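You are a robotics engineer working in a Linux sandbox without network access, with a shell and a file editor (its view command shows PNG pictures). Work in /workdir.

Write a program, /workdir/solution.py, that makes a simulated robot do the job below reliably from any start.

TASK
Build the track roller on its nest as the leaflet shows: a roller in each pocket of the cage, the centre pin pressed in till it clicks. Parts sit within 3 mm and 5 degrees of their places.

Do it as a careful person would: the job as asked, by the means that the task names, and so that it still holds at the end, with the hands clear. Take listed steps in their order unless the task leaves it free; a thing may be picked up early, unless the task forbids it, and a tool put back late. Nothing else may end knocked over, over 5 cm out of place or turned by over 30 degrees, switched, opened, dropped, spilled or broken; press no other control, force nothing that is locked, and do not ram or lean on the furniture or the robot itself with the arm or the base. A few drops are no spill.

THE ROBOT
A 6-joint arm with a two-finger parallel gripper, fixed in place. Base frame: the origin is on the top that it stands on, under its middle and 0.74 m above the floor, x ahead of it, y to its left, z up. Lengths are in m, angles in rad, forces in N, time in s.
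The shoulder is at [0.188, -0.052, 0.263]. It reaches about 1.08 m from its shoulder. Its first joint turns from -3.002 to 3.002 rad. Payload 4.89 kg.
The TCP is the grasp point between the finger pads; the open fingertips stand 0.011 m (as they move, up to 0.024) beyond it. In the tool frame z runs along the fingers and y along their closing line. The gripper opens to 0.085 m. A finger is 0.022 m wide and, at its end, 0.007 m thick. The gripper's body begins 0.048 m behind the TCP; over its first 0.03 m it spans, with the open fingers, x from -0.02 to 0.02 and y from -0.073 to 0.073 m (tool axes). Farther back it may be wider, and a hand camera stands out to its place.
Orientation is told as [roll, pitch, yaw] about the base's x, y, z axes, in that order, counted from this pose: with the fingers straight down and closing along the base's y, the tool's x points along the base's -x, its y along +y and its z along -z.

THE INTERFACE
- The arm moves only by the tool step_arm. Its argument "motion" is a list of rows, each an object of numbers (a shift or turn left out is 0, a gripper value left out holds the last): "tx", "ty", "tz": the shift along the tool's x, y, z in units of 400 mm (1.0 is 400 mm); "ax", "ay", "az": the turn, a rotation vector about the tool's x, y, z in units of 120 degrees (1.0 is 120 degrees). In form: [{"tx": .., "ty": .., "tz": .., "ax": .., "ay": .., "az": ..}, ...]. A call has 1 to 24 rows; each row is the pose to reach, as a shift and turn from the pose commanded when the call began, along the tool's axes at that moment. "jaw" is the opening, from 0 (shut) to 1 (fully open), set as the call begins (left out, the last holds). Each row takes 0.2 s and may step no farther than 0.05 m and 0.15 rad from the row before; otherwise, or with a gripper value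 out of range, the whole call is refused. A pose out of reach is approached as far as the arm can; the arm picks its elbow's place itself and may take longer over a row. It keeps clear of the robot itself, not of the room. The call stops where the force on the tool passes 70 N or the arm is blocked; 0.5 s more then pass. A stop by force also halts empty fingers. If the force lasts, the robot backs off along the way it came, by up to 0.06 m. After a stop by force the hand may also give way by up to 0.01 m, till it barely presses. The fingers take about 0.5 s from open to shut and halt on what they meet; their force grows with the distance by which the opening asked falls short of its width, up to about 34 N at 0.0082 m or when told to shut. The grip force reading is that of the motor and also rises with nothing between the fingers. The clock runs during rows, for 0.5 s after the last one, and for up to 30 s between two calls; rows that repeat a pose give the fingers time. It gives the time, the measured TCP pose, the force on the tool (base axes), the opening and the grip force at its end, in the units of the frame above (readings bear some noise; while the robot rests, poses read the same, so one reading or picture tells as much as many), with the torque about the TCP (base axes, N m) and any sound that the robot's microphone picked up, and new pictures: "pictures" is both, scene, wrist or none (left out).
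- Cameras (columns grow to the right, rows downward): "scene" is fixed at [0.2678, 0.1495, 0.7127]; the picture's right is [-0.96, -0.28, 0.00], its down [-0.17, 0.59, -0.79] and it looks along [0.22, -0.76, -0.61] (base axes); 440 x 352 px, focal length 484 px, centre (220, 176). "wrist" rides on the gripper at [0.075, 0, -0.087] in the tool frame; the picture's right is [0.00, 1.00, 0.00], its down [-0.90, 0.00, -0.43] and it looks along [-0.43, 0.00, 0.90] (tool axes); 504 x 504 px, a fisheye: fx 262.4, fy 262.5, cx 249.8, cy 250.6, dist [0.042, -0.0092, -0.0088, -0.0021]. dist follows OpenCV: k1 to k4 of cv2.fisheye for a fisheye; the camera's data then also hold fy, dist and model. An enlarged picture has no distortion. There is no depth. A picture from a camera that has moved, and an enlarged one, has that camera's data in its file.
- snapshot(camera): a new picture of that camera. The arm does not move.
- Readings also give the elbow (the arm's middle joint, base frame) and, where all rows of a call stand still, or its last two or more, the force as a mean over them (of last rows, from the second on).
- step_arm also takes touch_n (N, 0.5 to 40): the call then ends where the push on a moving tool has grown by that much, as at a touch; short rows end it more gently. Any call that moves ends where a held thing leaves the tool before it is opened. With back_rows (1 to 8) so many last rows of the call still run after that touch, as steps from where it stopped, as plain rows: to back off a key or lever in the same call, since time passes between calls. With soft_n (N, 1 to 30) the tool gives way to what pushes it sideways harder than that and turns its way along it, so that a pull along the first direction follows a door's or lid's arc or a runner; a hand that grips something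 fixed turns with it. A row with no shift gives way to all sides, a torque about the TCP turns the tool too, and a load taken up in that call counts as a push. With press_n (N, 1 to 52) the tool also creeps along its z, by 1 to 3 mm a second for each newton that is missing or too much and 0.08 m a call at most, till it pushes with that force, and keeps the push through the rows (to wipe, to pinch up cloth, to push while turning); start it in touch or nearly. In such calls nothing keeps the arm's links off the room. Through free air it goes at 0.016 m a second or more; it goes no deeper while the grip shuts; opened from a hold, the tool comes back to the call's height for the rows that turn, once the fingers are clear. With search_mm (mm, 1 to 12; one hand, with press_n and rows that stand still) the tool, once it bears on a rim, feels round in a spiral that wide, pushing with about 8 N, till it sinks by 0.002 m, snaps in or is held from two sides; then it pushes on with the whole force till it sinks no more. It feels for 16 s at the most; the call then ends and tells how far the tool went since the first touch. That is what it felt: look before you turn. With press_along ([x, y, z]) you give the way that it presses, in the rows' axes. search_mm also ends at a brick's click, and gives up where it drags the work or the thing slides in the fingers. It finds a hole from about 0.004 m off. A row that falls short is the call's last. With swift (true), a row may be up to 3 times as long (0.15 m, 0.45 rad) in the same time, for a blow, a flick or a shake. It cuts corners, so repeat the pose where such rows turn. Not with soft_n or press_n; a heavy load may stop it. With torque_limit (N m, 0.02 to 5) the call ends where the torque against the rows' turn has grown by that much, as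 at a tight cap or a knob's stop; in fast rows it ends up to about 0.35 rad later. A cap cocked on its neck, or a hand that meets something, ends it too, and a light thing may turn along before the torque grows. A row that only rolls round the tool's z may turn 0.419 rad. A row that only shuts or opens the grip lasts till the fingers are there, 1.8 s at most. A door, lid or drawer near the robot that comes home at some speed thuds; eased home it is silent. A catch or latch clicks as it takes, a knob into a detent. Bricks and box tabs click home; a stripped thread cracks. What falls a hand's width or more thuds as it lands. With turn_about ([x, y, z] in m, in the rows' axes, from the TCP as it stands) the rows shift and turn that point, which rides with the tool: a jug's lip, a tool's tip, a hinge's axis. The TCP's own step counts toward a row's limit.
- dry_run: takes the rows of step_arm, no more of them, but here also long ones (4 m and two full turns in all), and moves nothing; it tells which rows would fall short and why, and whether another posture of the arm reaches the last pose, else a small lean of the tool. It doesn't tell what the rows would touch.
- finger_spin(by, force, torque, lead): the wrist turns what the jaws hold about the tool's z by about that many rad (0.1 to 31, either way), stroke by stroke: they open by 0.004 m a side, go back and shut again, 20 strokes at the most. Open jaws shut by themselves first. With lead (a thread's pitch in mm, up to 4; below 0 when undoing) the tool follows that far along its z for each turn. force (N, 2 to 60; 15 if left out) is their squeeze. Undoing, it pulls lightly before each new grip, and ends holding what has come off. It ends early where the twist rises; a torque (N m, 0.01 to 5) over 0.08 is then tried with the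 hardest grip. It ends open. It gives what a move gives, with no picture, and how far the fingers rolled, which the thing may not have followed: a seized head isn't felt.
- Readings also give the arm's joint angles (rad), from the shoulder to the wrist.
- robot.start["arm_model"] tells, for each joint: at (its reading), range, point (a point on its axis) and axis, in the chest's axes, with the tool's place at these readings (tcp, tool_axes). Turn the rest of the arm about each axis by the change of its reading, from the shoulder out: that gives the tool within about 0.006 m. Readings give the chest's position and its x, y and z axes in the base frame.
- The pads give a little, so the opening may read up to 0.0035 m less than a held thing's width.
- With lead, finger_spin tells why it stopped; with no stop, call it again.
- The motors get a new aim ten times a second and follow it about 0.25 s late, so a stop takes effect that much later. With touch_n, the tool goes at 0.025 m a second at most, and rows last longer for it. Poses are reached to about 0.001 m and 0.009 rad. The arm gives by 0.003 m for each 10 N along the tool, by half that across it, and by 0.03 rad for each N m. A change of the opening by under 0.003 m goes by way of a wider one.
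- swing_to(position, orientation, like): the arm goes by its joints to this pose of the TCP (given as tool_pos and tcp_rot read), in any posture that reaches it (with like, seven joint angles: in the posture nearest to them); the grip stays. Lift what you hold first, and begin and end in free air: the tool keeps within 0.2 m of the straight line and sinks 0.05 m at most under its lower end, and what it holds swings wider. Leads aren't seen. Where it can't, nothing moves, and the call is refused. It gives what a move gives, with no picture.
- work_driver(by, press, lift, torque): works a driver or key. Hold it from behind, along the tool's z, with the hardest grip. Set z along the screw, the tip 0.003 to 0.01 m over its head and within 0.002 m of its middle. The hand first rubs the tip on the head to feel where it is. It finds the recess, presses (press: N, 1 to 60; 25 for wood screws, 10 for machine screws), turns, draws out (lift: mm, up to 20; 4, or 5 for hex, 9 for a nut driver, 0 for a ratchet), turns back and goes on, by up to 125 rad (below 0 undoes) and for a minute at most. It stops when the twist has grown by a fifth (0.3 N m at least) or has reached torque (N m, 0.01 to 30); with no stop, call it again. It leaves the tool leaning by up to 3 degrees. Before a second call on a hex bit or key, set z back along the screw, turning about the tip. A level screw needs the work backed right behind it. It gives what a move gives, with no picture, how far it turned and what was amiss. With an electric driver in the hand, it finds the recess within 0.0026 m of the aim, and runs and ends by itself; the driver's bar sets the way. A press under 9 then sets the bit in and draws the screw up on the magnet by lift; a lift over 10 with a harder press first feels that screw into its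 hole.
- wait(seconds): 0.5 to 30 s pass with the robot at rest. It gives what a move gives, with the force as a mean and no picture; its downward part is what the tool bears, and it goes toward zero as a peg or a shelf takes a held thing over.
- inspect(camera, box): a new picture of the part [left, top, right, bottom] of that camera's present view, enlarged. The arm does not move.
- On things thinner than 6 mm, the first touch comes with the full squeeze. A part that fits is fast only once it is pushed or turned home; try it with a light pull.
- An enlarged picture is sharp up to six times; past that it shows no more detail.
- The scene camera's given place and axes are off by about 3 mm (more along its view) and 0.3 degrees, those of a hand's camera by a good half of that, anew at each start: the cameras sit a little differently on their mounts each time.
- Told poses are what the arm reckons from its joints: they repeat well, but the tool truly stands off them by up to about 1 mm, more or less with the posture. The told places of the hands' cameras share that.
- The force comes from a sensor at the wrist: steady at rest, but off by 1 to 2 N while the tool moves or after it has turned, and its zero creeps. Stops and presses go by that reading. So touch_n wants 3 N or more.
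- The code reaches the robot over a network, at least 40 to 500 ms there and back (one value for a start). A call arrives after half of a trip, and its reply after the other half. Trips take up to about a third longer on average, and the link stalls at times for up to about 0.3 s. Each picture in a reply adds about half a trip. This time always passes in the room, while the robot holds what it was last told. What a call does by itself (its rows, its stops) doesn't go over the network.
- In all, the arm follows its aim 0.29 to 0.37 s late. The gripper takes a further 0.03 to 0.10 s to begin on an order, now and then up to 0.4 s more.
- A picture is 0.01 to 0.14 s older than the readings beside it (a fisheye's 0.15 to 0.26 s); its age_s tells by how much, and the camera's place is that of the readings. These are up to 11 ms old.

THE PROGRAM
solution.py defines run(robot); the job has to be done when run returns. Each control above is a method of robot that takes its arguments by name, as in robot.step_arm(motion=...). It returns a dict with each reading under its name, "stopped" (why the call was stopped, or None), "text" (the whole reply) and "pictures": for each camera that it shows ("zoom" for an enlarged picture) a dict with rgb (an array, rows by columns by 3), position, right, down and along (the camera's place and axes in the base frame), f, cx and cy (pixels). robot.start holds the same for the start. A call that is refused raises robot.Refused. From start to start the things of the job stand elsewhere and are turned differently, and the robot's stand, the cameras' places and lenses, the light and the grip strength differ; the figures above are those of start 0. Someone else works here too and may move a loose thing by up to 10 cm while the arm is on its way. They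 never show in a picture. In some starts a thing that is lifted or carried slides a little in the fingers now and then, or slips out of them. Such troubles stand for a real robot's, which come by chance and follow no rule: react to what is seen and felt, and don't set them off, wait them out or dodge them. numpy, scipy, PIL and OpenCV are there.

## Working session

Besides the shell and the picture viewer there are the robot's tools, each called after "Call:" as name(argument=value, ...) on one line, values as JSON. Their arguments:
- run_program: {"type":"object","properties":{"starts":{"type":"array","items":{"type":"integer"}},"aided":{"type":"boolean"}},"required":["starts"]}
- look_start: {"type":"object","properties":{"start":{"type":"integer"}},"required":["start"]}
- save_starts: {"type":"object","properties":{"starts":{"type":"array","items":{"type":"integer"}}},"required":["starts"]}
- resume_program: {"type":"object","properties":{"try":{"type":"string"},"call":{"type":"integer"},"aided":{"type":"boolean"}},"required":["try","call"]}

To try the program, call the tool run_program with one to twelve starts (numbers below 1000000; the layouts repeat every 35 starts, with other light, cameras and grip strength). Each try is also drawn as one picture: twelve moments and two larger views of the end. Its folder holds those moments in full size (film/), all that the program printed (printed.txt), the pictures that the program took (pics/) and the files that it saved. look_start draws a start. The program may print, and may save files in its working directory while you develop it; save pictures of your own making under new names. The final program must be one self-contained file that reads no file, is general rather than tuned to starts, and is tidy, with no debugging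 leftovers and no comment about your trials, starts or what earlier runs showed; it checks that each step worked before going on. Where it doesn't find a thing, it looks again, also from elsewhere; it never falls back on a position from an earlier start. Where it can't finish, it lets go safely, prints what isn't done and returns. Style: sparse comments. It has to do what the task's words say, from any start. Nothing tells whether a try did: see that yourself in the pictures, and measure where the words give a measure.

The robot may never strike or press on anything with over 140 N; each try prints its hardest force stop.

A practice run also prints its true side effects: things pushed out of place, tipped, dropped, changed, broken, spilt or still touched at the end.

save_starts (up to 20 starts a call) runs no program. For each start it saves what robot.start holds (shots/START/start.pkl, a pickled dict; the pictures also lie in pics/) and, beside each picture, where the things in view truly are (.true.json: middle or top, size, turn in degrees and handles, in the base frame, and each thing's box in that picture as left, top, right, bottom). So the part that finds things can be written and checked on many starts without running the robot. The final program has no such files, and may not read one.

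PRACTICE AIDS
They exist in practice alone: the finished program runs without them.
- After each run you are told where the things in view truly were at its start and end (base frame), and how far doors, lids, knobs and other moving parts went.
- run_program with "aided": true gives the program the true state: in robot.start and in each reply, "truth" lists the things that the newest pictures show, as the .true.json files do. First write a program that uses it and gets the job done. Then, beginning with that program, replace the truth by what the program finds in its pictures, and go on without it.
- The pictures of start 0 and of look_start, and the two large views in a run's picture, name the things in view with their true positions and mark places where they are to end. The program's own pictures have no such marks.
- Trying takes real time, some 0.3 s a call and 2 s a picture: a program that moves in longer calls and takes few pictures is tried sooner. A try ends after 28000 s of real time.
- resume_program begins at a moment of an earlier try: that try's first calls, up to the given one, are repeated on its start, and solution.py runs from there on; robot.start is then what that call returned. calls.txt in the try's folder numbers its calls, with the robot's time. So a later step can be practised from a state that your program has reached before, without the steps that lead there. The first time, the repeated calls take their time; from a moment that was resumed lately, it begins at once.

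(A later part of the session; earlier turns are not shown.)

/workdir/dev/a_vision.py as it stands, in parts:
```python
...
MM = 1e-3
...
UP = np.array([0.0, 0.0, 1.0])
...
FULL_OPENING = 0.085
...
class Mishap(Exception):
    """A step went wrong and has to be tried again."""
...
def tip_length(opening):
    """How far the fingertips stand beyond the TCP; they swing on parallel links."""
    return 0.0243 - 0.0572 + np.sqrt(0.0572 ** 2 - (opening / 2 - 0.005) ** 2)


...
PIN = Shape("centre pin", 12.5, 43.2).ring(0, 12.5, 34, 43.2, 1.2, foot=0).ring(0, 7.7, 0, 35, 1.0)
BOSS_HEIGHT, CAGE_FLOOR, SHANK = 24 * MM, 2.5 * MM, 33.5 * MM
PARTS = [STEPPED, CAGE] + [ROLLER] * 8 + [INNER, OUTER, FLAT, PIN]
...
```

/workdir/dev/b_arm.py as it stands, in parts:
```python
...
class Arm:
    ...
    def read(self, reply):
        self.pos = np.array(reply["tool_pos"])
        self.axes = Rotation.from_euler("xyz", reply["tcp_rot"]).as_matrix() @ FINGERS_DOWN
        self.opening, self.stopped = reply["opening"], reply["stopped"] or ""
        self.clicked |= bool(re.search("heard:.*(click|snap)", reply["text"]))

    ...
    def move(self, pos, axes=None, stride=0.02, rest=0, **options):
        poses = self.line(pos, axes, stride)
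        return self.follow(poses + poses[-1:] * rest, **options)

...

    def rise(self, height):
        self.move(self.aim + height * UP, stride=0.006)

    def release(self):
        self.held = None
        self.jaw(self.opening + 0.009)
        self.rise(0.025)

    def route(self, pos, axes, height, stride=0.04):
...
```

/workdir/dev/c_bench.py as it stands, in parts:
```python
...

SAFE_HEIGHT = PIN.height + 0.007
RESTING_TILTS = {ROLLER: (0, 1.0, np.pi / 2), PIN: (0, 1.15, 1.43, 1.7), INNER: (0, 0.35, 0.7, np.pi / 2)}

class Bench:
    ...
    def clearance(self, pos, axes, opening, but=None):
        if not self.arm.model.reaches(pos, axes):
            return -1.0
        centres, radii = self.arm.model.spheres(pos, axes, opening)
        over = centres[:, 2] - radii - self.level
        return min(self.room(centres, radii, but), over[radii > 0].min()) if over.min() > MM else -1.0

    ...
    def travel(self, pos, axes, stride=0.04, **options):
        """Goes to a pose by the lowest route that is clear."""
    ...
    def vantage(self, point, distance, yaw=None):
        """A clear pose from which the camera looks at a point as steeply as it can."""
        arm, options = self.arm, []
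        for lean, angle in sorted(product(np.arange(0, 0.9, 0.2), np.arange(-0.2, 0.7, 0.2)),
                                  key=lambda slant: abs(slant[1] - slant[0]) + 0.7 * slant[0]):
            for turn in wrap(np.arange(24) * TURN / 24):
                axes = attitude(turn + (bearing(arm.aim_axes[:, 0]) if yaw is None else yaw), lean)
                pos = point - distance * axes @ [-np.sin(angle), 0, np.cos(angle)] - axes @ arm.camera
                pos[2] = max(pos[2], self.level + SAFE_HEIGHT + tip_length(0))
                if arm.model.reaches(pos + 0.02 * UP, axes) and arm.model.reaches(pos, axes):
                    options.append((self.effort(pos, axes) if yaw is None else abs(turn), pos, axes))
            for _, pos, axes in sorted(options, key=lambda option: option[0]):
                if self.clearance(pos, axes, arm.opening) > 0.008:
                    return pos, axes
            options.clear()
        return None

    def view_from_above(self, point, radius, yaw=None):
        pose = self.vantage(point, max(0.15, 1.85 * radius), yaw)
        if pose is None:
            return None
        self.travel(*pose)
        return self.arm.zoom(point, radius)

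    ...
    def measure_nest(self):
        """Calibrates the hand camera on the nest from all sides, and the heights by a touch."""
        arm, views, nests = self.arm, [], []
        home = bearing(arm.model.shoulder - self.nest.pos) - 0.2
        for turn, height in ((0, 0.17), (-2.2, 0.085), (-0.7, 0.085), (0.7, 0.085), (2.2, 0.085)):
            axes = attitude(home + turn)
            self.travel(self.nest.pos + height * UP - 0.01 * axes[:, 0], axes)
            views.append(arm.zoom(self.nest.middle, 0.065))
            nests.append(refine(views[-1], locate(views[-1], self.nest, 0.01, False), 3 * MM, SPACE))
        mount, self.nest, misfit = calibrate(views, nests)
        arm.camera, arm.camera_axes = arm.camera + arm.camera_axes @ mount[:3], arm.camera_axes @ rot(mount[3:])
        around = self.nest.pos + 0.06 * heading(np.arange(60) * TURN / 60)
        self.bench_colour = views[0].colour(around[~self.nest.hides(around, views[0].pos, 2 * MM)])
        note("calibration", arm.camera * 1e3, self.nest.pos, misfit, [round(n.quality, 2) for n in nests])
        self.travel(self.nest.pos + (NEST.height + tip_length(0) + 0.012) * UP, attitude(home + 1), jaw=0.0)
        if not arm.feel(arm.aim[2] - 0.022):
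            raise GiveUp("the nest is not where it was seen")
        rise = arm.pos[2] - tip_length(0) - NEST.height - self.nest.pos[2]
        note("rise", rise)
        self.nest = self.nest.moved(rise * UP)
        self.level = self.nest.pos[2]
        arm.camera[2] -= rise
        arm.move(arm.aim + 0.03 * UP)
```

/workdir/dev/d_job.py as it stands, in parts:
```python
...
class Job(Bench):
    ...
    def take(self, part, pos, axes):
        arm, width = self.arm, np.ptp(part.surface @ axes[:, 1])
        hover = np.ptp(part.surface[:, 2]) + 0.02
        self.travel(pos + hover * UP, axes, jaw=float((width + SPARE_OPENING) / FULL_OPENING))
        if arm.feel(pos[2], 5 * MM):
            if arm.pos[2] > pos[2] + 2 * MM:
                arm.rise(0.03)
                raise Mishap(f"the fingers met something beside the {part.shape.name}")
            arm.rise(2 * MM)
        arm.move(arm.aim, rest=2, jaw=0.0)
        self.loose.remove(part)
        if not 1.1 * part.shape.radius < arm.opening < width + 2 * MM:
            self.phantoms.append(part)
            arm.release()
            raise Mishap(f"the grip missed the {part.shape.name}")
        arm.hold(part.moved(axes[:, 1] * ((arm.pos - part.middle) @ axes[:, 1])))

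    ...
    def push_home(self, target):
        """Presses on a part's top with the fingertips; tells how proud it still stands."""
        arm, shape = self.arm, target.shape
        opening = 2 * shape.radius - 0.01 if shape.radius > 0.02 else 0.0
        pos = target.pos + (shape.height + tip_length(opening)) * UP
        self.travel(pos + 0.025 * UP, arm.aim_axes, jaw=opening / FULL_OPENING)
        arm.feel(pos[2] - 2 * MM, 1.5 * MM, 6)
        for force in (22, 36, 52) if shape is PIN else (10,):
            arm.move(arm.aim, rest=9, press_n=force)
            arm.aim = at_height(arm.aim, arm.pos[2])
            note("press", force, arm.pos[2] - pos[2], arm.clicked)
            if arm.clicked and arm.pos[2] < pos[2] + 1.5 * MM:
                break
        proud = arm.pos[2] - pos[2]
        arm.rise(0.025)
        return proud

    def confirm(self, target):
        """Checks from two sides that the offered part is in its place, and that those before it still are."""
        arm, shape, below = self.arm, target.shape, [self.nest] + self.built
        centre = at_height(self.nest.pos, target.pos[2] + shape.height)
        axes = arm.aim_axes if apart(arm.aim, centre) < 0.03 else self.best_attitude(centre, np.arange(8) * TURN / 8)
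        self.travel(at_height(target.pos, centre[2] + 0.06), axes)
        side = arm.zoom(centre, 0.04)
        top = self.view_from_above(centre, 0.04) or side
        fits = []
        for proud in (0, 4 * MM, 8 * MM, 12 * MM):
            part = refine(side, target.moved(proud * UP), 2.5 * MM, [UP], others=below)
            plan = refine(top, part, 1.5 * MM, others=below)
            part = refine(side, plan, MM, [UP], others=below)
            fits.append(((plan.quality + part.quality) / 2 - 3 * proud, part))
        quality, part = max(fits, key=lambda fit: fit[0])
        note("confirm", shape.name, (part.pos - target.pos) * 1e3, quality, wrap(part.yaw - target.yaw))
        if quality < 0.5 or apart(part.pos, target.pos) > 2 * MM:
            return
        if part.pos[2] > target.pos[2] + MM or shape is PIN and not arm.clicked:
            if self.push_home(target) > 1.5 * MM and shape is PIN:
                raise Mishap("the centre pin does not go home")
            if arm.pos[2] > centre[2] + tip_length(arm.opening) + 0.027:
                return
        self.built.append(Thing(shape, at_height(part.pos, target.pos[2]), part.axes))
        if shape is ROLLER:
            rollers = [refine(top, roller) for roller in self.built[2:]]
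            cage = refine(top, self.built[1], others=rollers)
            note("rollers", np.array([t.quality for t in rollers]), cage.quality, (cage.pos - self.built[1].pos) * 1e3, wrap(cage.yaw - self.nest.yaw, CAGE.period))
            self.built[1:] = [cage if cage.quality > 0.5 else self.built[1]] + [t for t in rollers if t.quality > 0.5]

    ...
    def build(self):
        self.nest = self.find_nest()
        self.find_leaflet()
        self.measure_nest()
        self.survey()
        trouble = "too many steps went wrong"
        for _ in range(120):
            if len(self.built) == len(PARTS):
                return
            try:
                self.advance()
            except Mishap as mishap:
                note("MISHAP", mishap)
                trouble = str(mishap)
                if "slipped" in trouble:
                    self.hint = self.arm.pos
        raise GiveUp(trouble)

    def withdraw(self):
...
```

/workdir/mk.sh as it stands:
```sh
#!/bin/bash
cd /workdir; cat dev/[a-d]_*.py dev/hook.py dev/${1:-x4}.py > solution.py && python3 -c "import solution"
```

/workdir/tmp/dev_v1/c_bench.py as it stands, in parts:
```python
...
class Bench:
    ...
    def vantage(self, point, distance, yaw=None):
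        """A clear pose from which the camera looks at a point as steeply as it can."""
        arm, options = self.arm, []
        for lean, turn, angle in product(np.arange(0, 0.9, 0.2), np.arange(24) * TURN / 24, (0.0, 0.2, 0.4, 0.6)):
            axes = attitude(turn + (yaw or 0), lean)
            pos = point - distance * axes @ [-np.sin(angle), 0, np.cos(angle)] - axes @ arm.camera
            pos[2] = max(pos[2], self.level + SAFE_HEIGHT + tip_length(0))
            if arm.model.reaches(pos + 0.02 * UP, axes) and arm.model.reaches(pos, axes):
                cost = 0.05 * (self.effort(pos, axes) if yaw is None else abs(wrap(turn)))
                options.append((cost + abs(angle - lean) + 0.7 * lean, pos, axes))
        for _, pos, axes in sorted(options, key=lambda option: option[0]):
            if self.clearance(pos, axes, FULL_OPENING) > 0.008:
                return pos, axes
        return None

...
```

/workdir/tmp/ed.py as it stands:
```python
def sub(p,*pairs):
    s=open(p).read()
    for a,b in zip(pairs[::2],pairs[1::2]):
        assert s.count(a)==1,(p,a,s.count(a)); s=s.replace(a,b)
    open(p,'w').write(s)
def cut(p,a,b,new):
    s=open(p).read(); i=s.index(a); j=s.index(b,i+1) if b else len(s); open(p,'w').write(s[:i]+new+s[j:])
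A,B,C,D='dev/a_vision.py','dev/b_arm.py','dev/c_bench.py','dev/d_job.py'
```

```bash
cd /workdir && python3 - <<'EOF'
exec(open('tmp/ed.py').read())
sub(A,'33.5 * MM','33.2 * MM')
sub(B,'''    def rise(self, height):
        self.move(self.aim + height * UP, stride=0.006)
''','''    def rise(self, height):
        self.move(self.aim + height * UP, stride=0.006)

    def rise_clear(self):
        self.rise(max(0.025, SAFE_HEIGHT + tip_length(0) - self.aim[2]))
''','        self.rise(0.025)\n','        self.rise_clear()\n')
sub(C,'SAFE_HEIGHT = PIN.height + 0.007\n','','        self.travel(*pose)\n','        self.travel(*pose, jaw=1.0)\n','self.clearance(pos, axes, arm.opening) > 0.008:\n                    return','self.clearance(pos, axes, FULL_OPENING) > 0.008:\n                    return')
sub(A,'PARTS = ','SAFE_HEIGHT = PIN.height + 0.007\nPARTS = ')
sub(D,'arm.rise(0.03)','arm.rise_clear()','arm.rise(0.025)','arm.rise_clear()','''            if self.push_home(target) > 1.5 * MM and shape is PIN:
                raise Mishap("the centre pin does not go home")
            if arm.pos[2] > centre[2] + tip_length(arm.opening) + 0.027:
                return
''','''            if self.push_home(target) > 1.5 * MM:
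                if shape is PIN:
                    raise Mishap("the centre pin does not go home")
                return
''','''                    self.hint = self.arm.pos
''','''                    self.hint = self.arm.pos
                    self.arm.rise_clear()
''','range(120)','range(60)')
EOF
./mk.sh
```

```text
(no output)
```

Call:
run_program(starts=[16,5,2,30,25,9], aided=true)

```text
start 16: the program ran to its end; ended at 604 s after 343 calls; force stops 0; side effects: none; picture: runs/012_start16/film.png
truly, at the start (base frame, m): stepped side plate middle [0.576, -0.435, 0.005], turned -46.0 degrees; roller cage middle [0.326, -0.289, 0.005], turned 5.0 degrees; inner ring middle [0.696, -0.526, 0.01], turned 65.0 degrees; outer ring middle [0.353, -0.391, 0.011], turned 141.0 degrees; flat side plate middle [0.646, -0.356, 0.004], turned -63.0 degrees; bearing roller middle [0.74, -0.725, 0.009], turned 126.0 degrees; bearing roller middle [0.785, -0.501, 0.009], turned 0.0 degrees; bearing roller middle [0.499, -0.65, 0.009], turned 72.0 degrees; bearing roller middle [0.611, -0.686, 0.009], turned 33.0 degrees; bearing roller middle [0.673, -0.427, 0.009], turned 47.0 degrees; bearing roller middle [0.736, -0.554, 0.009], turned -140.0 degrees; bearing roller middle [0.476, -0.616, 0.009], turned -22.0 degrees; bearing roller middle [0.48, -0.431, 0.009], turned -125.0 degrees; centre pin middle [0.74, -0.8, 0.022], turned 66.0 degrees; leaflet middle [0.348, -0.728, 0.133], turned 141.0 degrees
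truly, at the end (base frame, m): stepped side plate middle [0.572, -0.56, 0.029], turned 87.0 degrees; outer ring middle [0.572, -0.56, 0.043], turned -128.0 degrees; flat side plate middle [0.572, -0.56, 0.059], turned -18.0 degrees; centre pin middle [0.572, -0.56, 0.051], turned 51.0 degrees; leaflet middle [0.348, -0.728, 0.133], turned 141.0 degrees
done True
858 21 ['159 the roller cage slipped out', '365 the grip missed the roller']

start 5: the program ran to its end; ended at 775 s after 412 calls; force stops 0; side effects: none; picture: runs/012_start5/film.png
truly, at the start (base frame, m): stepped side plate middle [0.908, -0.069, 0.005], turned 3.0 degrees; roller cage middle [0.955, 0.085, 0.005], turned 150.0 degrees; inner ring middle [0.806, 0.179, 0.01], turned 174.0 degrees; outer ring middle [0.778, -0.024, 0.011], turned -28.0 degrees; flat side plate middle [0.88, 0.188, 0.004], turned -48.0 degrees; bearing roller middle [0.726, -0.113, 0.009], turned -123.0 degrees; bearing roller middle [0.705, -0.042, 0.009], turned -10.0 degrees; bearing roller middle [0.464, 0.036, 0.009], turned 116.0 degrees; bearing roller middle [0.884, 0.116, 0.009], turned -130.0 degrees; bearing roller middle [0.663, -0.021, 0.009], turned -122.0 degrees; bearing roller middle [0.676, 0.012, 0.009], turned 162.0 degrees; bearing roller middle [0.761, 0.19, 0.009], turned -88.0 degrees; bearing roller middle [0.842, 0.099, 0.009], turned -145.0 degrees; centre pin middle [0.655, -0.095, 0.022], turned -61.0 degrees
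truly, at the end (base frame, m): stepped side plate middle [0.75, 0.092, 0.029], turned 3.0 degrees; outer ring middle [0.75, 0.091, 0.043], turned 16.0 degrees; flat side plate middle [0.75, 0.092, 0.059], turned -3.0 degrees; centre pin middle [0.75, 0.092, 0.051], turned -16.0 degrees; leaflet middle [0.72, 0.355, 0.133], turned 2.0 degrees
done True
1194 166 ['362 the roller is not where it was', '374 the roller is not where it was', '386 the roller is not where it was', '400 the roller is not where it was', '423 the grip missed the roller', '437 the roller is not where it was', '450 the roller is not where it was', '473 the grip missed the roller']

start 2: the program ran to its end; ended at 776 s after 365 calls; force stops 0; side effects: none; picture: runs/012_start2/film.png
truly, at the start (base frame, m): stepped side plate middle [0.658, -0.285, 0.005], turned 119.0 degrees; roller cage middle [0.473, -0.442, 0.005], turned -178.0 degrees; inner ring middle [0.599, -0.66, 0.01], turned 148.0 degrees; outer ring middle [0.799, -0.443, 0.011], turned -7.0 degrees; flat side plate middle [0.784, -0.665, 0.004], turned 115.0 degrees; bearing roller middle [0.547, -0.461, 0.009], turned 147.0 degrees; bearing roller middle [0.521, -0.519, 0.009], turned -24.0 degrees; bearing roller middle [0.51, -0.308, 0.009], turned 34.0 degrees; bearing roller middle [0.783, -0.371, 0.009], turned 134.0 degrees; bearing roller middle [0.583, -0.185, 0.009], turned 61.0 degrees; bearing roller middle [0.548, -0.506, 0.009], turned -123.0 degrees; bearing roller middle [0.562, -0.266, 0.009], turned -55.0 degrees; bearing roller middle [0.589, -0.579, 0.009], turned 54.0 degrees; centre pin middle [0.689, -0.475, 0.022], turned -43.0 degrees; belt pulley middle [0.316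, -0.08, 0.007], turned -45.0 degrees; spacer sleeve middle [0.262, -0.118, 0.006], turned -45.0 degrees
truly, at the end (base frame, m): stepped side plate middle [0.595, -0.395, 0.029], turned -11.0 degrees; inner ring middle [0.595, -0.395, 0.045], turned 150.0 degrees; outer ring middle [0.596, -0.395, 0.043], turned 73.0 degrees; flat side plate middle [0.702, -0.586, 0.004], turned 115.0 degrees; centre pin middle [0.689, -0.475, 0.022], turned -43.0 degrees; leaflet middle [0.783, -0.171, 0.133], turned -46.0 degrees
FAIL GiveUp('cannot find the outer ring')
1107 161 ['474 the outer ring slipped out']

start 30: the program ran to its end; ended at 767 s after 346 calls; force stops 0; side effects: none; picture: runs/012_start30/film.png
truly, at the start (base frame, m): stepped side plate middle [0.709, -0.577, 0.005], turned 75.0 degrees; roller cage middle [0.802, -0.525, 0.005], turned 106.0 degrees; inner ring middle [0.738, -0.442, 0.01], turned 0.0 degrees; outer ring middle [0.652, -0.507, 0.011], turned 40.0 degrees; flat side plate middle [0.804, -0.354, 0.004], turned -56.0 degrees; bearing roller middle [0.452, -0.308, 0.009], turned 162.0 degrees; bearing roller middle [0.685, -0.213, 0.009], turned -157.0 degrees; bearing roller middle [0.391, -0.228, 0.009], turned 91.0 degrees; bearing roller middle [0.483, -0.07, 0.009], turned -169.0 degrees; bearing roller middle [0.597, -0.437, 0.009], turned -101.0 degrees; bearing roller middle [0.74, -0.38, 0.009], turned 149.0 degrees; bearing roller middle [0.402, -0.349, 0.009], turned 126.0 degrees; bearing roller middle [0.795, -0.278, 0.009], turned -114.0 degrees; centre pin middle [0.57, -0.356, 0.022], turned 56.0 degrees; end cap middle [0.433, 0.129, 0.007], turned -45.0 degrees; nylon roller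 middle [0.392, 0.064, 0.01], turned -45.0 degrees
truly, at the end (base frame, m): stepped side plate middle [0.666, -0.324, 0.029], turned -105.0 degrees; inner ring middle [0.666, -0.324, 0.045], turned -4.0 degrees; outer ring middle [0.666, -0.323, 0.043], turned 41.0 degrees; flat side plate middle [0.804, -0.354, 0.004], turned -56.0 degrees; centre pin middle [0.57, -0.356, 0.022], turned 56.0 degrees; leaflet middle [0.9, -0.164, 0.133], turned -40.0 degrees
FAIL GiveUp('cannot find the outer ring')
1027 155 ['93 the roller cage is not where it was']

start 25: the program ran to its end; ended at 535 s after 331 calls; force stops 0; side effects: none; picture: runs/012_start25/film.png
truly, at the start (base frame, m): stepped side plate middle [0.544, -0.508, 0.005], turned -66.0 degrees; roller cage middle [0.623, -0.574, 0.005], turned -145.0 degrees; inner ring middle [0.704, -0.342, 0.01], turned -138.0 degrees; outer ring middle [0.665, -0.645, 0.011], turned -143.0 degrees; flat side plate middle [0.8, -0.481, 0.004], turned -125.0 degrees; bearing roller middle [0.706, -0.395, 0.009], turned 75.0 degrees; bearing roller middle [0.37, -0.384, 0.009], turned 124.0 degrees; bearing roller middle [0.625, -0.356, 0.009], turned 79.0 degrees; bearing roller middle [0.491, -0.282, 0.009], turned 76.0 degrees; bearing roller middle [0.583, -0.437, 0.009], turned -38.0 degrees; bearing roller middle [0.526, -0.614, 0.009], turned -55.0 degrees; bearing roller middle [0.444, -0.254, 0.009], turned 112.0 degrees; bearing roller middle [0.449, -0.488, 0.009], turned 157.0 degrees; centre pin middle [0.435, -0.43, 0.022], turned 74.0 degrees; spacer sleeve middle [0.333, -0.189, 0.006], turned -45.0 degrees; spacer sleeve middle [0.299, -0.155, 0.006], turned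 -45.0 degrees
truly, at the end (base frame, m): stepped side plate middle [0.666, -0.465, 0.029], turned 23.0 degrees; outer ring middle [0.667, -0.465, 0.043], turned -53.0 degrees; flat side plate middle [0.666, -0.465, 0.059], turned 145.0 degrees; centre pin middle [0.666, -0.465, 0.051], turned 164.0 degrees; leaflet middle [0.855, -0.303, 0.133], turned -45.0 degrees
done True
718 17 ['217 the grip missed the roller']

start 9: the program ran to its end; ended at 767 s after 350 calls; force stops 0; side effects: none; picture: runs/012_start9/film.png
truly, at the start (base frame, m): stepped side plate middle [0.542, -0.454, 0.005], turned 136.0 degrees; roller cage middle [0.608, -0.416, 0.005], turned 34.0 degrees; inner ring middle [0.634, -0.244, 0.01], turned 94.0 degrees; outer ring middle [0.848, -0.606, 0.011], turned -150.0 degrees; flat side plate middle [0.749, -0.556, 0.004], turned 56.0 degrees; bearing roller middle [0.572, -0.348, 0.009], turned -42.0 degrees; bearing roller middle [0.505, -0.362, 0.009], turned 10.0 degrees; bearing roller middle [0.73, -0.475, 0.009], turned 136.0 degrees; bearing roller middle [0.842, -0.384, 0.009], turned 116.0 degrees; bearing roller middle [0.731, -0.436, 0.009], turned 27.0 degrees; bearing roller middle [0.73, -0.267, 0.009], turned -121.0 degrees; bearing roller middle [0.52, -0.091, 0.009], turned -9.0 degrees; bearing roller middle [0.584, -0.122, 0.009], turned -114.0 degrees; centre pin middle [0.401, -0.317, 0.022], turned 77.0 degrees; nylon roller middle [0.392, 0.064, 0.01], turned -45.0 degrees; end cap middle [0.433, 0.129, 0.007], turned -45.0 degrees
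truly, at the end (base frame, m): stepped side plate middle [0.666, -0.324, 0.029], turned -44.0 degrees; inner ring middle [0.666, -0.322, 0.045], turned 96.0 degrees; outer ring middle [0.666, -0.323, 0.043], turned -59.0 degrees; flat side plate middle [0.749, -0.556, 0.004], turned 56.0 degrees; centre pin middle [0.401, -0.317, 0.022], turned 77.0 degrees; end cap middle [0.433, 0.129, 0.007], turned -45.0 degrees; nylon roller middle [0.392, 0.064, 0.01], turned -45.0 degrees; belt pulley middle [0.387, -0.009, 0.007], turned -45.0 degrees; nylon roller middle [0.348, 0.107, 0.01], turned -45.0 degrees; rubber roller middle [0.327, 0.041, 0.01], turned -45.0 degrees; spacer sleeve middle [0.333, -0.047, 0.006], turned -45.0 degrees; spacer sleeve middle [0.299, -0.013, 0.006], turned -45.0 degrees; rubber roller middle [0.283, 0.085, 0.01], turned -45.0 degrees; spacer sleeve middle [0.265, 0.021, 0.006], turned -45.0 degrees; top plate middle [0.344, 0.245, 0.005], turned -49.0 degrees; leaflet middle [0.769, -0.088, 0.133], turned -40.0 degrees
FAIL GiveUp('cannot find the outer ring')
1080 159 []
```

```bash
cd /workdir && wc -l dev/*.py && cat n.sh mk.sh && cat dev/a_vision.py
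```

```text
  502 dev/a_vision.py
  191 dev/b_arm.py
  257 dev/c_bench.py
  362 dev/d_job.py
   28 dev/e1.py
   43 dev/e2.py
   30 dev/hook.py
   68 dev/lib0.py
   11 dev/x3.py
   10 dev/x4.py
   16 dev/x5.py
 1518 total
#!/bin/bash
# n.sh run start from to
awk -v a=${3:-0} -v b=${4:-99999} '$1+0>=a && $1+0<=b && $2 ~ /^p/' /workdir/runs/$1_start$2/notes.txt | sed 's/ -\?0.000\]/]/g' | cut -c1-200
#!/bin/bash
cd /workdir; cat dev/[a-d]_*.py dev/hook.py dev/${1:-x4}.py > solution.py && python3 -c "import solution"
"""Builds the track roller on its nest in the order of the leaflet."""
import re
from contextlib import suppress
from itertools import product

import cv2
import numpy as np
from scipy.optimize import least_squares
from scipy.spatial import Delaunay
from scipy.spatial.transform import Rotation

MM = 1e-3
TURN = 2 * np.pi
UP = np.array([0.0, 0.0, 1.0])
FINGERS_DOWN = np.diag([-1.0, 1.0, -1.0])
FULL_OPENING = 0.085
norm = np.linalg.norm


class Mishap(Exception):
    """A step went wrong and has to be tried again."""


class GiveUp(Exception):
    """The job cannot go on."""


def unit(v):
    return v / (norm(v, axis=-1, keepdims=True) + 1e-12)


def rot(vector):
    return Rotation.from_rotvec(vector).as_matrix()


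def rot_z(angle):
    return rot([0, 0, angle])


def heading(angle):
    return np.stack([np.cos(angle), np.sin(angle), np.zeros_like(angle, float)], -1)


def bearing(v):
    return np.arctan2(v[1], v[0])


def wrap(angle, period=TURN):
    return (angle + period / 2) % period - period / 2


def at_height(p, z):
    return np.array([p[0], p[1], z])


def apart(a, b):
    return norm((a - b)[..., :2], axis=-1)


def attitude(yaw, lean=0.0):
    """Tool axes with the camera toward `yaw` and the fingertips leaning out the same way."""
    return rot_z(yaw + np.pi) @ rot([0, lean, 0]) @ FINGERS_DOWN


def tip_length(opening):
    """How far the fingertips stand beyond the TCP; they swing on parallel links."""
    return 0.0243 - 0.0572 + np.sqrt(0.0572 ** 2 - (opening / 2 - 0.005) ** 2)


# ---------------------------------------------------------------- shapes

class Shape:
    """The edges of a thing and the solids that hide them. Arguments are in mm."""

    def __init__(self, name, radius, height, period=None):
        self.name, self.radius, self.height, self.period = name, radius * MM, height * MM, period
        self.points, self.tangents = np.zeros((0, 3)), np.zeros((0, 3))
        self.tubes, self.walls, self.boxes = [], [], []

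    def edge(self, points, tangents):
        self.points = np.vstack([self.points, points * MM])
        self.tangents = np.vstack([self.tangents, np.broadcast_to(tangents, points.shape)])
        return self

    def arc(self, r, z, at=(0, 0), span=(0, TURN)):
        n = max(4, int((span[1] - span[0]) * (3 + 0.4 * r)))
        a = span[0] + (np.arange(n) + 0.5) / n * (span[1] - span[0])
        return self.edge(at_height(at, z) + r * heading(a), heading(a + np.pi / 2))

    def lines(self, corners, spacing):
        for a, b in zip(np.array(corners[:-1], float), np.array(corners[1:], float)):
            n = max(2, int(norm(b - a) / spacing))
            self.edge(a + np.outer((np.arange(n) + 0.5) / n, b - a), unit(b - a))
        return self

    def solid(self, inner, outer, low, high, at=(0, 0)):
        self.tubes.append(np.array([at[0], at[1], inner or -9, outer, low, high]) * MM)
        return self

    def ring(self, inner, outer, low, high, bevel, bore_bevel=0.0, at=(0, 0), foot=None):
        foot = bevel if foot is None else foot
        self.arc(outer - bevel, high, at).arc(outer, high - bevel, at).arc(outer, low + foot, at)
        if inner:
            self.arc(inner + bore_bevel, high, at).arc(inner, high - bore_bevel, at)
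        self.walls.append(np.array([at[0], at[1], outer, low + foot, high - bevel]) * MM)
        self.solid(inner + bore_bevel, outer - bevel, low, high, at)
        return self.solid(inner, outer, low + foot, high - max(bevel, bore_bevel), at)

    def block(self, x, y, high):
        self.boxes.append(np.array([[-x, -y, 0], [x, y, high]]) * MM)
        return self.lines([(-x, -y, high), (x, -y, high), (x, y, high), (-x, y, high), (-x, -y, high)], 3)


PITCH, POCKET = 20.1, 5.35


def cage_shape():
    cage = Shape("roller cage", 24.5, 10, TURN / 8).ring(14.9, 24.4, 0, 2.5, 0.3, 0.7)
    for a in np.arange(8) * TURN / 8:
        turn, centre = rot_z(a + TURN / 16), PITCH * heading(a)
        cage.arc(POCKET, 10, centre, (a + 0.95, a + 2.5)).arc(POCKET, 10, centre, (a - 2.5, a - 0.95))
        cage.lines(np.array([(23.2, -5, 10), (24.2, 0, 10), (23.2, 5, 10)]) @ turn.T, 1.5)
        cage.lines(np.array([(15.7, -3, 10), (15.7, 3, 10)]) @ turn.T, 1.5)
        for x, y, r in ((18.1, 0, 2.3), (21.2, 0, 2.9), (22.4, 2.6, 1.1), (22.4, -2.6, 1.1)):
            cage.solid(0, r, 2.5, 10, turn @ [x, y, 0])
    return cage


def nest_shape():
    nest = Shape("nest", 70, 27.5, np.pi).block(54.8, 44.9, 8.7)
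    nest.boxes.append(np.array([[-53, -43, 0], [53, 43, 9.9]]) * MM)
    nest.ring(0, 24, 10, 24, 0.85, foot=0).ring(0, 7.7, 24, 27.5, 1.0, foot=0)
    for at in ((46, 36), (-46, 36), (46, -36), (-46, -36)):
        nest.arc(1.95, 13.05, at).arc(4.2, 12.3, at).solid(0, 4.2, 10, 12.3, at)
    return nest


def rack_shape():
    rack = Shape("rack", 73, 10, np.pi).block(64, 35, 10)
    for x in (-48, -16, 16, 48):
        rack.arc(5.5, 10, (x, 19)).arc(5.5, 10, (x, -19))
    return rack


def hand_shape(opening):
    hand, half, tip = Shape("hand", 0, 0), opening / 2, tip_length(opening)
    for side in (1, -1):
        for x, y0, y1, z0, z1 in ((0.011, half, half + 0.008, tip - 0.038, tip),
                                  (0.008, half, half + 0.015, tip - 0.038, tip),
                                  (0.015, half, half + 0.03, tip - 0.052, tip - 0.036),
                                  (0.02, 0.6 * half, 0.075, -0.06, tip - 0.05),
                                  (0.036, 0, 0.075, -0.15, -0.058)):
            hand.boxes.append(np.sort([[-x, side * y0, z0], [x, side * y1, z1]], 0))
    return hand


NEST, CAGE, RACK = nest_shape(), cage_shape(), rack_shape()
LEAFLET = Shape("leaflet", 210, 265, TURN).lines([(-210, 0, 2), (210, 0, 2), (210, 152, 265), (-210, 152, 265),
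                                                  (-210, 0, 2)], 8)
BLOCK = Shape("block", 31, 22, TURN / 4).block(22, 22, 22).arc(8.2, 22)
STEPPED = Shape("stepped side plate", 28.5, 10.5).ring(0, 28.5, 0, 8, 0.5).ring(7.9, 14.5, 8, 10.5, 0.7, 0.85, foot=0)
ROLLER = Shape("roller", 5, 18).ring(0, 5, 0, 18, 0.75)
INNER = Shape("inner ring", 14.8, 20).ring(7.95, 14.8, 0, 20, 1.2, 0.85)
OUTER = Shape("outer ring", 30, 22).ring(25.4, 30, 0, 22, 0.65, 1.2)
FLAT = Shape("flat side plate", 28.5, 8).ring(8, 28.5, 0, 8, 0.5, 1.0)
PIN = Shape("centre pin", 12.5, 43.2).ring(0, 12.5, 34, 43.2, 1.2, foot=0).ring(0, 7.7, 0, 35, 1.0)
BOSS_HEIGHT, CAGE_FLOOR, SHANK = 24 * MM, 2.5 * MM, 33.2 * MM
SAFE_HEIGHT = PIN.height + 0.007
PARTS = [STEPPED, CAGE] + [ROLLER] * 8 + [INNER, OUTER, FLAT, PIN]


class Thing:
    """A shape at a pose; `pos` is the middle of its foot."""

    def __init__(self, shape, pos, axes=np.eye(3), quality=0.0):
        self.shape, self.pos, self.axes = shape, np.array(pos, float), axes
        self.quality, self.evidence = quality, 0.0

    @property
    def middle(self):
        return self.pos + self.axes[:, 2] * self.shape.height / 2

    @property
    def yaw(self):
        return bearing(self.axes[:, 0])

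    @property
    def tilt(self):
        return np.arccos(np.clip(self.axes[2, 2], -1, 1))

    @property
    def surface(self):
        return self.world(np.vstack([self.shape.points, [0, 0, 0]]))

    def moved(self, shift=0.0, turn=np.eye(3)):
        pos = self.middle + shift + turn @ (self.pos - self.middle)
        return Thing(self.shape, pos, turn @ self.axes, self.quality)

    def local(self, points):
        return (points - self.pos) @ self.axes

    def world(self, points):
        return points @ self.axes.T + self.pos

    def overlaps(self, other):
        pairs = (self, other), (other, self)
        return any(a.distance(np.vstack([b.surface, (b.pos + b.middle) / 2])).min() < -MM
                   for a, b in pairs)

    def distance(self, points):
        p = self.local(points)
        x, y, z = p.T
        if self.shape is LEAFLET:
            solids = [[np.abs(x) - self.shape.radius, 0.5 * z - 0.866 * y, z - self.shape.height]]
        else:
            solids = [np.maximum(low - p, p - high).T for low, high in self.shape.boxes]
            solids += [[np.hypot(x - t[0], y - t[1]) - t[3], np.maximum(t[4] - z, z - t[5])] for t in self.shape.tubes]
        return np.min([norm(np.maximum(s, 0), axis=0) + np.minimum(np.max(s, 0), 0) for s in solids], 0)

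    def hides(self, points, eye, margin):
        p = self.local(points)
        d = self.local(eye) - p + 1e-12
        hidden = np.zeros(len(p), bool)
        for x, y, inner, outer, low, high in self.shape.tubes:
            t = np.clip(np.sort([(low - margin - p[:, 2]) / d[:, 2], (high + margin - p[:, 2]) / d[:, 2]], 0), 0, 1)
            q, e = p[:, :2] - [x, y], d[:, :2]
            closest = np.clip(-(q * e).sum(1) / (e * e).sum(1), *t)
            near, first, last = (norm(q + s[:, None] * e, axis=1) for s in (closest, *t))
            hidden |= (t[0] < t[1]) & (near < outer + margin) & (np.maximum(first, last) > inner - margin)
        for low, high in self.shape.boxes:
            a, b = (low - margin - p) / d, (high + margin - p) / d
            hidden |= np.maximum(np.minimum(a, b).max(1), 0) < np.minimum(np.maximum(a, b).min(1), 1)
        return hidden

    def edges(self, eye):
        """Points and tangents, in the thing's frame, of the edges that it shows to the eye."""
        points, tangents = [self.shape.points], [self.shape.tangents]
        for x, y, r, low, high in self.shape.walls:
            z = np.arange(low + 0.7 * MM, high - 0.5 * MM, 1.5 * MM)
            to_eye = self.local(eye)[:2] - [x, y]
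            if norm(to_eye) > 1.5 * r:
                for side in (1, -1):
                    a = bearing(to_eye) + side * np.arccos(r / norm(to_eye))
                    points.append([x, y, 0] + r * heading(a) + np.outer(z, UP))
                    tangents.append(np.tile(UP, (len(z), 1)))
        points, tangents = np.vstack(points), np.vstack(tangents)
        seen = ~self.hides(self.world(points), eye, -0.05 * MM)
        return points[seen], tangents[seen]

    def outline(self, view, others=()):
        points, tangents = self.edges(view.pos)
        world = self.world(points)
        seen = view.sees(world)
        for other in others:
            seen &= ~other.hides(world, view.pos, 0.1 * MM)
        return points[seen], tangents[seen]


# ---------------------------------------------------------------- seeing

def sample(image, uv):
    flat = uv.reshape(-1, 2).astype(np.float32)
    rows = np.pad(flat, ((0, -len(flat) % 1024 or 1024), (0, 0))).reshape(-1, 1024, 2)
    values = cv2.remap(image, rows, None, cv2.INTER_LINEAR, borderMode=cv2.BORDER_REPLICATE)
    return values.reshape((-1,) + image.shape[2:])[:len(flat)].reshape(uv.shape[:-1] + image.shape[2:])


def edge_field(image, blur):
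    """Direction of the edges as a doubled angle; its length saturates with their contrast."""
    smooth = cv2.GaussianBlur(image, (0, 0), blur)
    gx, gy = cv2.Sobel(smooth, -1, 1, 0) / 8, cv2.Sobel(smooth, -1, 0, 1) / 8
    xx, yy, xy = (cv2.transform(g, np.ones((1, 3))) for g in (gx * gx, gy * gy, gx * gy))
    field = np.dstack([xx - yy, 2 * xy]) / (xx + yy + np.float32(100 / (blur ** 2 + 1)))[..., None]
    field[[0, -1]] = field[:, [0, -1]] = 0
    return field


class View:
    """A picture with its camera, at the told pose unless a better one is given."""

    def __init__(self, picture, pose=None, hand=None):
        self.image, self.hand = picture["rgb"].astype(np.float32), hand
        u, _, v = np.linalg.svd(np.array([picture[k] for k in ("right", "down", "along")], float).T)
        self.pos, self.axes = self.given = pose or (np.array(picture["position"], float), u @ v)
        self.focal = np.array([picture["f"], picture.get("fy", picture["f"])])
        self.centre = np.array([picture["cx"], picture["cy"]]) - 0.5
        self.size = np.array(self.image.shape[1::-1])
        self.fisheye = np.r_[picture["dist"][::-1], 1] if picture.get("model") == "fisheye" else None
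        self.mask, self.fields = np.ones(self.image.shape[:2], np.float32), {}

    def remount(self, mount):
        """Shifts and turns the camera, in its own axes, from the pose that was given."""
        self.pos, self.axes = self.given[0] + self.given[1] @ mount[:3], self.given[1] @ rot(mount[3:])

    def project(self, points):
        q = (points - self.pos) @ self.axes
        if self.fisheye is None:
            scale = 1 / np.maximum(q[..., 2], 1e-3)
        else:
            r = np.hypot(q[..., 0], q[..., 1]) + 1e-12
            angle = np.minimum(np.arctan2(r, q[..., 2]), 1.4)
            scale = angle * np.polyval(self.fisheye, angle ** 2) / r
        return q[..., :2] * scale[..., None] * self.focal + self.centre

    def sees(self, points):
        uv = self.project(points)
        seen = ((uv > 3) & (uv < self.size - 4)).all(1)
        if self.fisheye is not None:
            seen &= norm(uv - self.centre, axis=1) < 0.56 * self.size[0]
        if self.hand:
            seen &= ~self.hand.hides(points, self.pos, 0.3 * MM)
        return seen

    def pixel(self, point):
        """The width that a pixel covers at this point."""
        return norm(point - self.pos) / self.focal[0]

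    def normals(self, thing, points, tangents):
        uv = self.project(thing.world(points))
        along = unit(self.project(thing.world(points + tangents * 1e-4)) - uv)
        return uv, along[:, ::-1] * [1, -1]

    def colour(self, points):
        return np.median(sample(self.image, self.project(points)), 0)

    def shows(self, thing):
        return len(thing.outline(self)[0]) > 0.6 * len(thing.edges(self.pos)[0])

    def field(self, blur):
        if blur not in self.fields:
            self.fields[blur] = edge_field(self.image, blur) * self.mask[..., None]
        return self.fields[blur]

    def ignore(self, things):
        """Blanks out the edges that these things account for."""
        self.fields = {}
        for thing in things:
            points, tangents = thing.outline(self)
            ends = self.project(thing.world(points[:, None] + tangents[:, None] * [[-1.7 * MM], [1.7 * MM]]))
            width = int(1.2 * MM / self.pixel(thing.middle)) + 2
            cv2.polylines(self.mask, list(np.rint(ends).astype(np.int32)), False, 0, width)


def search(view, thing, span, step, turns=(0.0,), others=()):
    """The pose within `span` of the thing, on its level, at which its outline meets most edges."""
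    field = view.field(max(0.7, round(0.6 * step / view.pixel(thing.middle), 1)))
    line = np.arange(-round(span / step), round(span / step) + 1) * step
    shifts = np.stack(np.meshgrid(line, line, [0.0]), -1).reshape(-1, 3)
    shifts = shifts[norm(shifts, axis=1) <= span + step / 2]
    best = Thing(thing.shape, thing.pos, thing.axes)
    for turn in turns:
        turned = thing.moved(turn=rot_z(turn))
        points, tangents = turned.outline(view, others)
        if len(points) < 12:
            continue
        thin = slice(None, None, len(points) // 200 + 1)
        nx, ny = view.normals(turned, points[thin], tangents[thin])[1].T
        found = sample(field, view.project(turned.world(points[thin]) + shifts[:, None]))
        score = (found[..., 0] @ (nx * nx - ny * ny) + found[..., 1] @ (2 * nx * ny)) / len(nx)
        if score.max() > best.quality:
            best = turned.moved(shifts[score.argmax()])
            best.quality = score.max()
    return best


class Edges:
    """The sharp edges that a view shows on both sides of a thing's outline."""
    STEP = 0.25

    def __init__(self, view, thing, span, others=()):
        self.view = view
        self.points, tangents = thing.outline(view, others)
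        self.uv, self.normal = view.normals(thing, self.points, tangents)
        self.half = int((span / view.pixel(thing.middle) * 1.4 + 3) / self.STEP)
        self.offsets = np.arange(-self.half, self.half + 1) * self.STEP
        smooth = cv2.GaussianBlur(view.image, (0, 0), 0.7)
        across, along = self.normal[:, None], self.normal[:, None, ::-1] * [1, -1]
        uv = self.uv[:, None] + across * self.offsets[:, None]
        slope = norm(sum(sample(smooth, uv + k * along + 0.75 * across) - sample(smooth, uv + k * along - 0.75 * across)
                         for k in (-1.5, 0, 1.5)), axis=-1) / 4.5
        peak = (slope > np.roll(slope, 1, 1)) & (slope >= np.roll(slope, -1, 1))
        peak[:, [0, -1]] = False
        self.strength = (peak * slope ** 2 / (slope ** 2 + 25) * sample(view.mask, uv)).astype(np.float32)

    def offset(self, thing):
        return ((self.view.project(thing.world(self.points)) - self.uv) * self.normal).sum(1)

    def match(self, thing, tolerance=1.0):
        """For each point of the outline, the offset of the edge that it meets and how well it does."""
        weight = self.strength * np.exp(-0.5 * ((self.offsets - self.offset(thing)[:, None]) / tolerance) ** 2)
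        return self.offsets[weight.argmax(1)], weight.max(1)

    def slide(self, thing, span, ways):
        """The best of all small shifts, so that a bevel's two edges are not mixed up."""
        line = np.linspace(-span, span, 17)
        shifts = np.stack(np.meshgrid(*[line] * len(ways)), -1).reshape(-1, len(ways))
        rates = np.array([(self.offset(thing.moved(way * 1e-4)) - self.offset(thing)) / 1e-4 for way in ways])
        width = max(1.0, span / 10 / self.view.pixel(thing.middle)) / self.STEP
        kernel = np.exp(-0.5 * (np.arange(-int(3 * width), int(3 * width) + 1) / width) ** 2)
        reward = np.minimum(cv2.filter2D(self.strength, -1, kernel[None], borderType=cv2.BORDER_CONSTANT), 1)
        index = np.rint((self.offset(thing) + shifts @ rates) / self.STEP).astype(int) + self.half
        score = reward[np.arange(len(reward)), np.clip(index, 0, 2 * self.half)].sum(1)
        return thing.moved(shifts[score.argmax()] @ ways)


LEVEL, SPACE = np.eye(3)[:2], np.eye(3)


def refine(view, thing, span=1.2 * MM, ways=LEVEL, turns=(), others=()):
    """Fits the outline to the picture by shifts along `ways` and turns about `turns`."""
    edges = Edges(view, thing, span, others)
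    if len(edges.points) < 12:
        return Thing(thing.shape, thing.pos, thing.axes)
    turns = list(turns) + [thing.axes[:, 2]] * bool(thing.shape.period)
    moves = np.array([np.r_[w, 0, 0, 0] * MM for w in ways] + [np.r_[0, 0, 0, t] * 0.05 for t in turns])
    thing = edges.slide(thing, span, np.array(ways))
    for tolerance in (2.0, 1.6, 1.3, 1.0, 1.0, 1.0):
        now, (target, weight) = edges.offset(thing), edges.match(thing, tolerance)
        rates = np.array([edges.offset(thing.moved(m[:3], rot(m[3:]))) - now for m in moves * 0.01]) / 0.01
        move = np.linalg.solve(rates * weight @ rates.T + np.eye(len(moves)), rates * weight @ (target - now)) @ moves
        thing = thing.moved(move[:3], rot(move[3:]))
    thing.quality = edges.match(thing, max(1.0, 0.15 * MM / view.pixel(thing.middle)))[1].mean()
    thing.evidence = (thing.quality - 0.45) * len(edges.points)
    return thing


def locate(view, thing, span, any_turn=True, others=()):
    """Finds a thing that stands within `span` of where it is thought to be."""
    step = max(0.6 * MM, span / 14)
    turns = (0.0,)
    if thing.shape.period and any_turn:
        turns = np.arange(-0.5, 0.5, 1.6 * step / thing.shape.radius / thing.shape.period) * thing.shape.period
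    thing = search(view, thing, span, step, turns, others)
    if step > 0.9 * MM:
        turns = np.arange(-2, 3) * 0.5 * step / thing.shape.radius if thing.shape.period else (0.0,)
        thing = search(view, thing, 2 * step, 0.6 * MM, turns, others)
    return refine(view, thing, others=others)


def scan(view, thing, span, turns=(0.0,)):
    """All poses within `span` of a standing thing at which the view shows edges like those of its top."""
    cell, shape = 0.8 * MM, thing.shape
    line = np.arange(-span - shape.radius, span + shape.radius, cell)
    grid = np.stack(np.meshgrid(line, line, [0.0]), -1)[:, :, 0]
    field = edge_field(sample(view.image, view.project(grid + thing.pos + (shape.height - MM) * UP)), 1.0)
    points, tangents = thing.edges(thing.pos + UP)
    top, half, scores = points[:, 2] > shape.height - 5 * MM, int(shape.radius / cell) + 2, []
    for turn in turns:
        axes = rot_z(turn) @ thing.axes
        x, y, _ = np.rint(axes @ points[top].T / cell).astype(int) + half
        tx, ty, _ = axes @ tangents[top].T
        kernel = np.zeros((2 * half + 1, 2 * half + 1, 2), np.float32)
        np.add.at(kernel, (y, x), np.c_[ty * ty - tx * tx, -2 * tx * ty] / len(x))
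        scores.append(sum(cv2.filter2D(field[..., k], -1, kernel[..., k]) for k in (0, 1)))
    score, turn = np.max(scores, 0), np.take(turns, np.argmax(scores, 0))
    peaks = (score == cv2.dilate(score, np.ones((half | 1, half | 1)))) & (score > 0.3) & (norm(grid, axis=2) < span)
    order = np.argsort(-score[peaks])[:40]
    return [thing.moved(shift, rot_z(angle)) for shift, angle in zip(grid[peaks][order], turn[peaks][order])]


def nest_hints(view):
    """Places where the view shows a green patch of the nest's size, best first."""
    cell = 0.004
    grid = np.stack(np.meshgrid(np.arange(-1.1, 1.2, cell), np.arange(-1.1, 1.1, cell), [0.01]), -1)[:, :, 0]
    green = np.log(view.image + 12) @ np.float32([-0.4, 1, -0.6])
    green = sample(np.clip(green - np.median(green), -0.1, 0.15), view.project(grid))
    green = cv2.GaussianBlur(green * view.sees(grid.reshape(-1, 3)).reshape(green.shape), (0, 0), 1.5)

    def around(radius, n):
        shifts = np.rint(heading(np.arange(n) * TURN / n)[:, :2] * radius / cell).astype(int)
        return np.sort([np.roll(green, shift, (0, 1)) for shift in shifts], 0)

    score, hints = around(0.035, 12)[3:9].mean(0) - around(0.085, 16)[-3:].mean(0), []
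    score[np.abs(norm(grid, axis=2) - 0.65) > 0.35] = -1
    for _ in range(4):
        hints.append(grid[np.unravel_index(score.argmax(), score.shape)])
        score[apart(grid, hints[-1]) < 0.1] = -1
    return hints


def calibrate(views, nests):
    """The camera's mount and the nest's pose that agree with all views of it, and the misfit in pixels."""
    guess = Thing(NEST, at_height(np.mean([n.pos for n in nests], 0), 0), rot_z(nests[-1].yaw))
    spread = np.r_[[3 * MM] * 3, [0.006] * 3, 0.02, 0.02, 0.1 * MM, 0.002, 0.002, 0.1]

    def misfit(x):
        nest, errors = guess.moved(x[6:9], rot(x[9:])), [3 * x / spread]
        for edges, (target, weight) in zip(found, matches):
            edges.view.remount(x[:6])
            errors.append((edges.offset(nest) - target) * np.sqrt(weight))
        return np.concatenate(errors)

    x = np.zeros(12)
    for _ in range(3):
        found = [Edges(view, nest, MM) for view, nest in zip(views, nests)]
        matches = [edges.match(nest, 1.3) for edges, nest in zip(found, nests)]
        x = least_squares(misfit, x, x_scale=spread).x
        error = np.sqrt(np.mean(misfit(x) ** 2))
        nests = [refine(view, guess.moved(x[6:9], rot(x[9:])), 0.5 * MM) for view in views]
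    return x[:6], guess.moved(x[6:9], rot_z(x[11])), error
```

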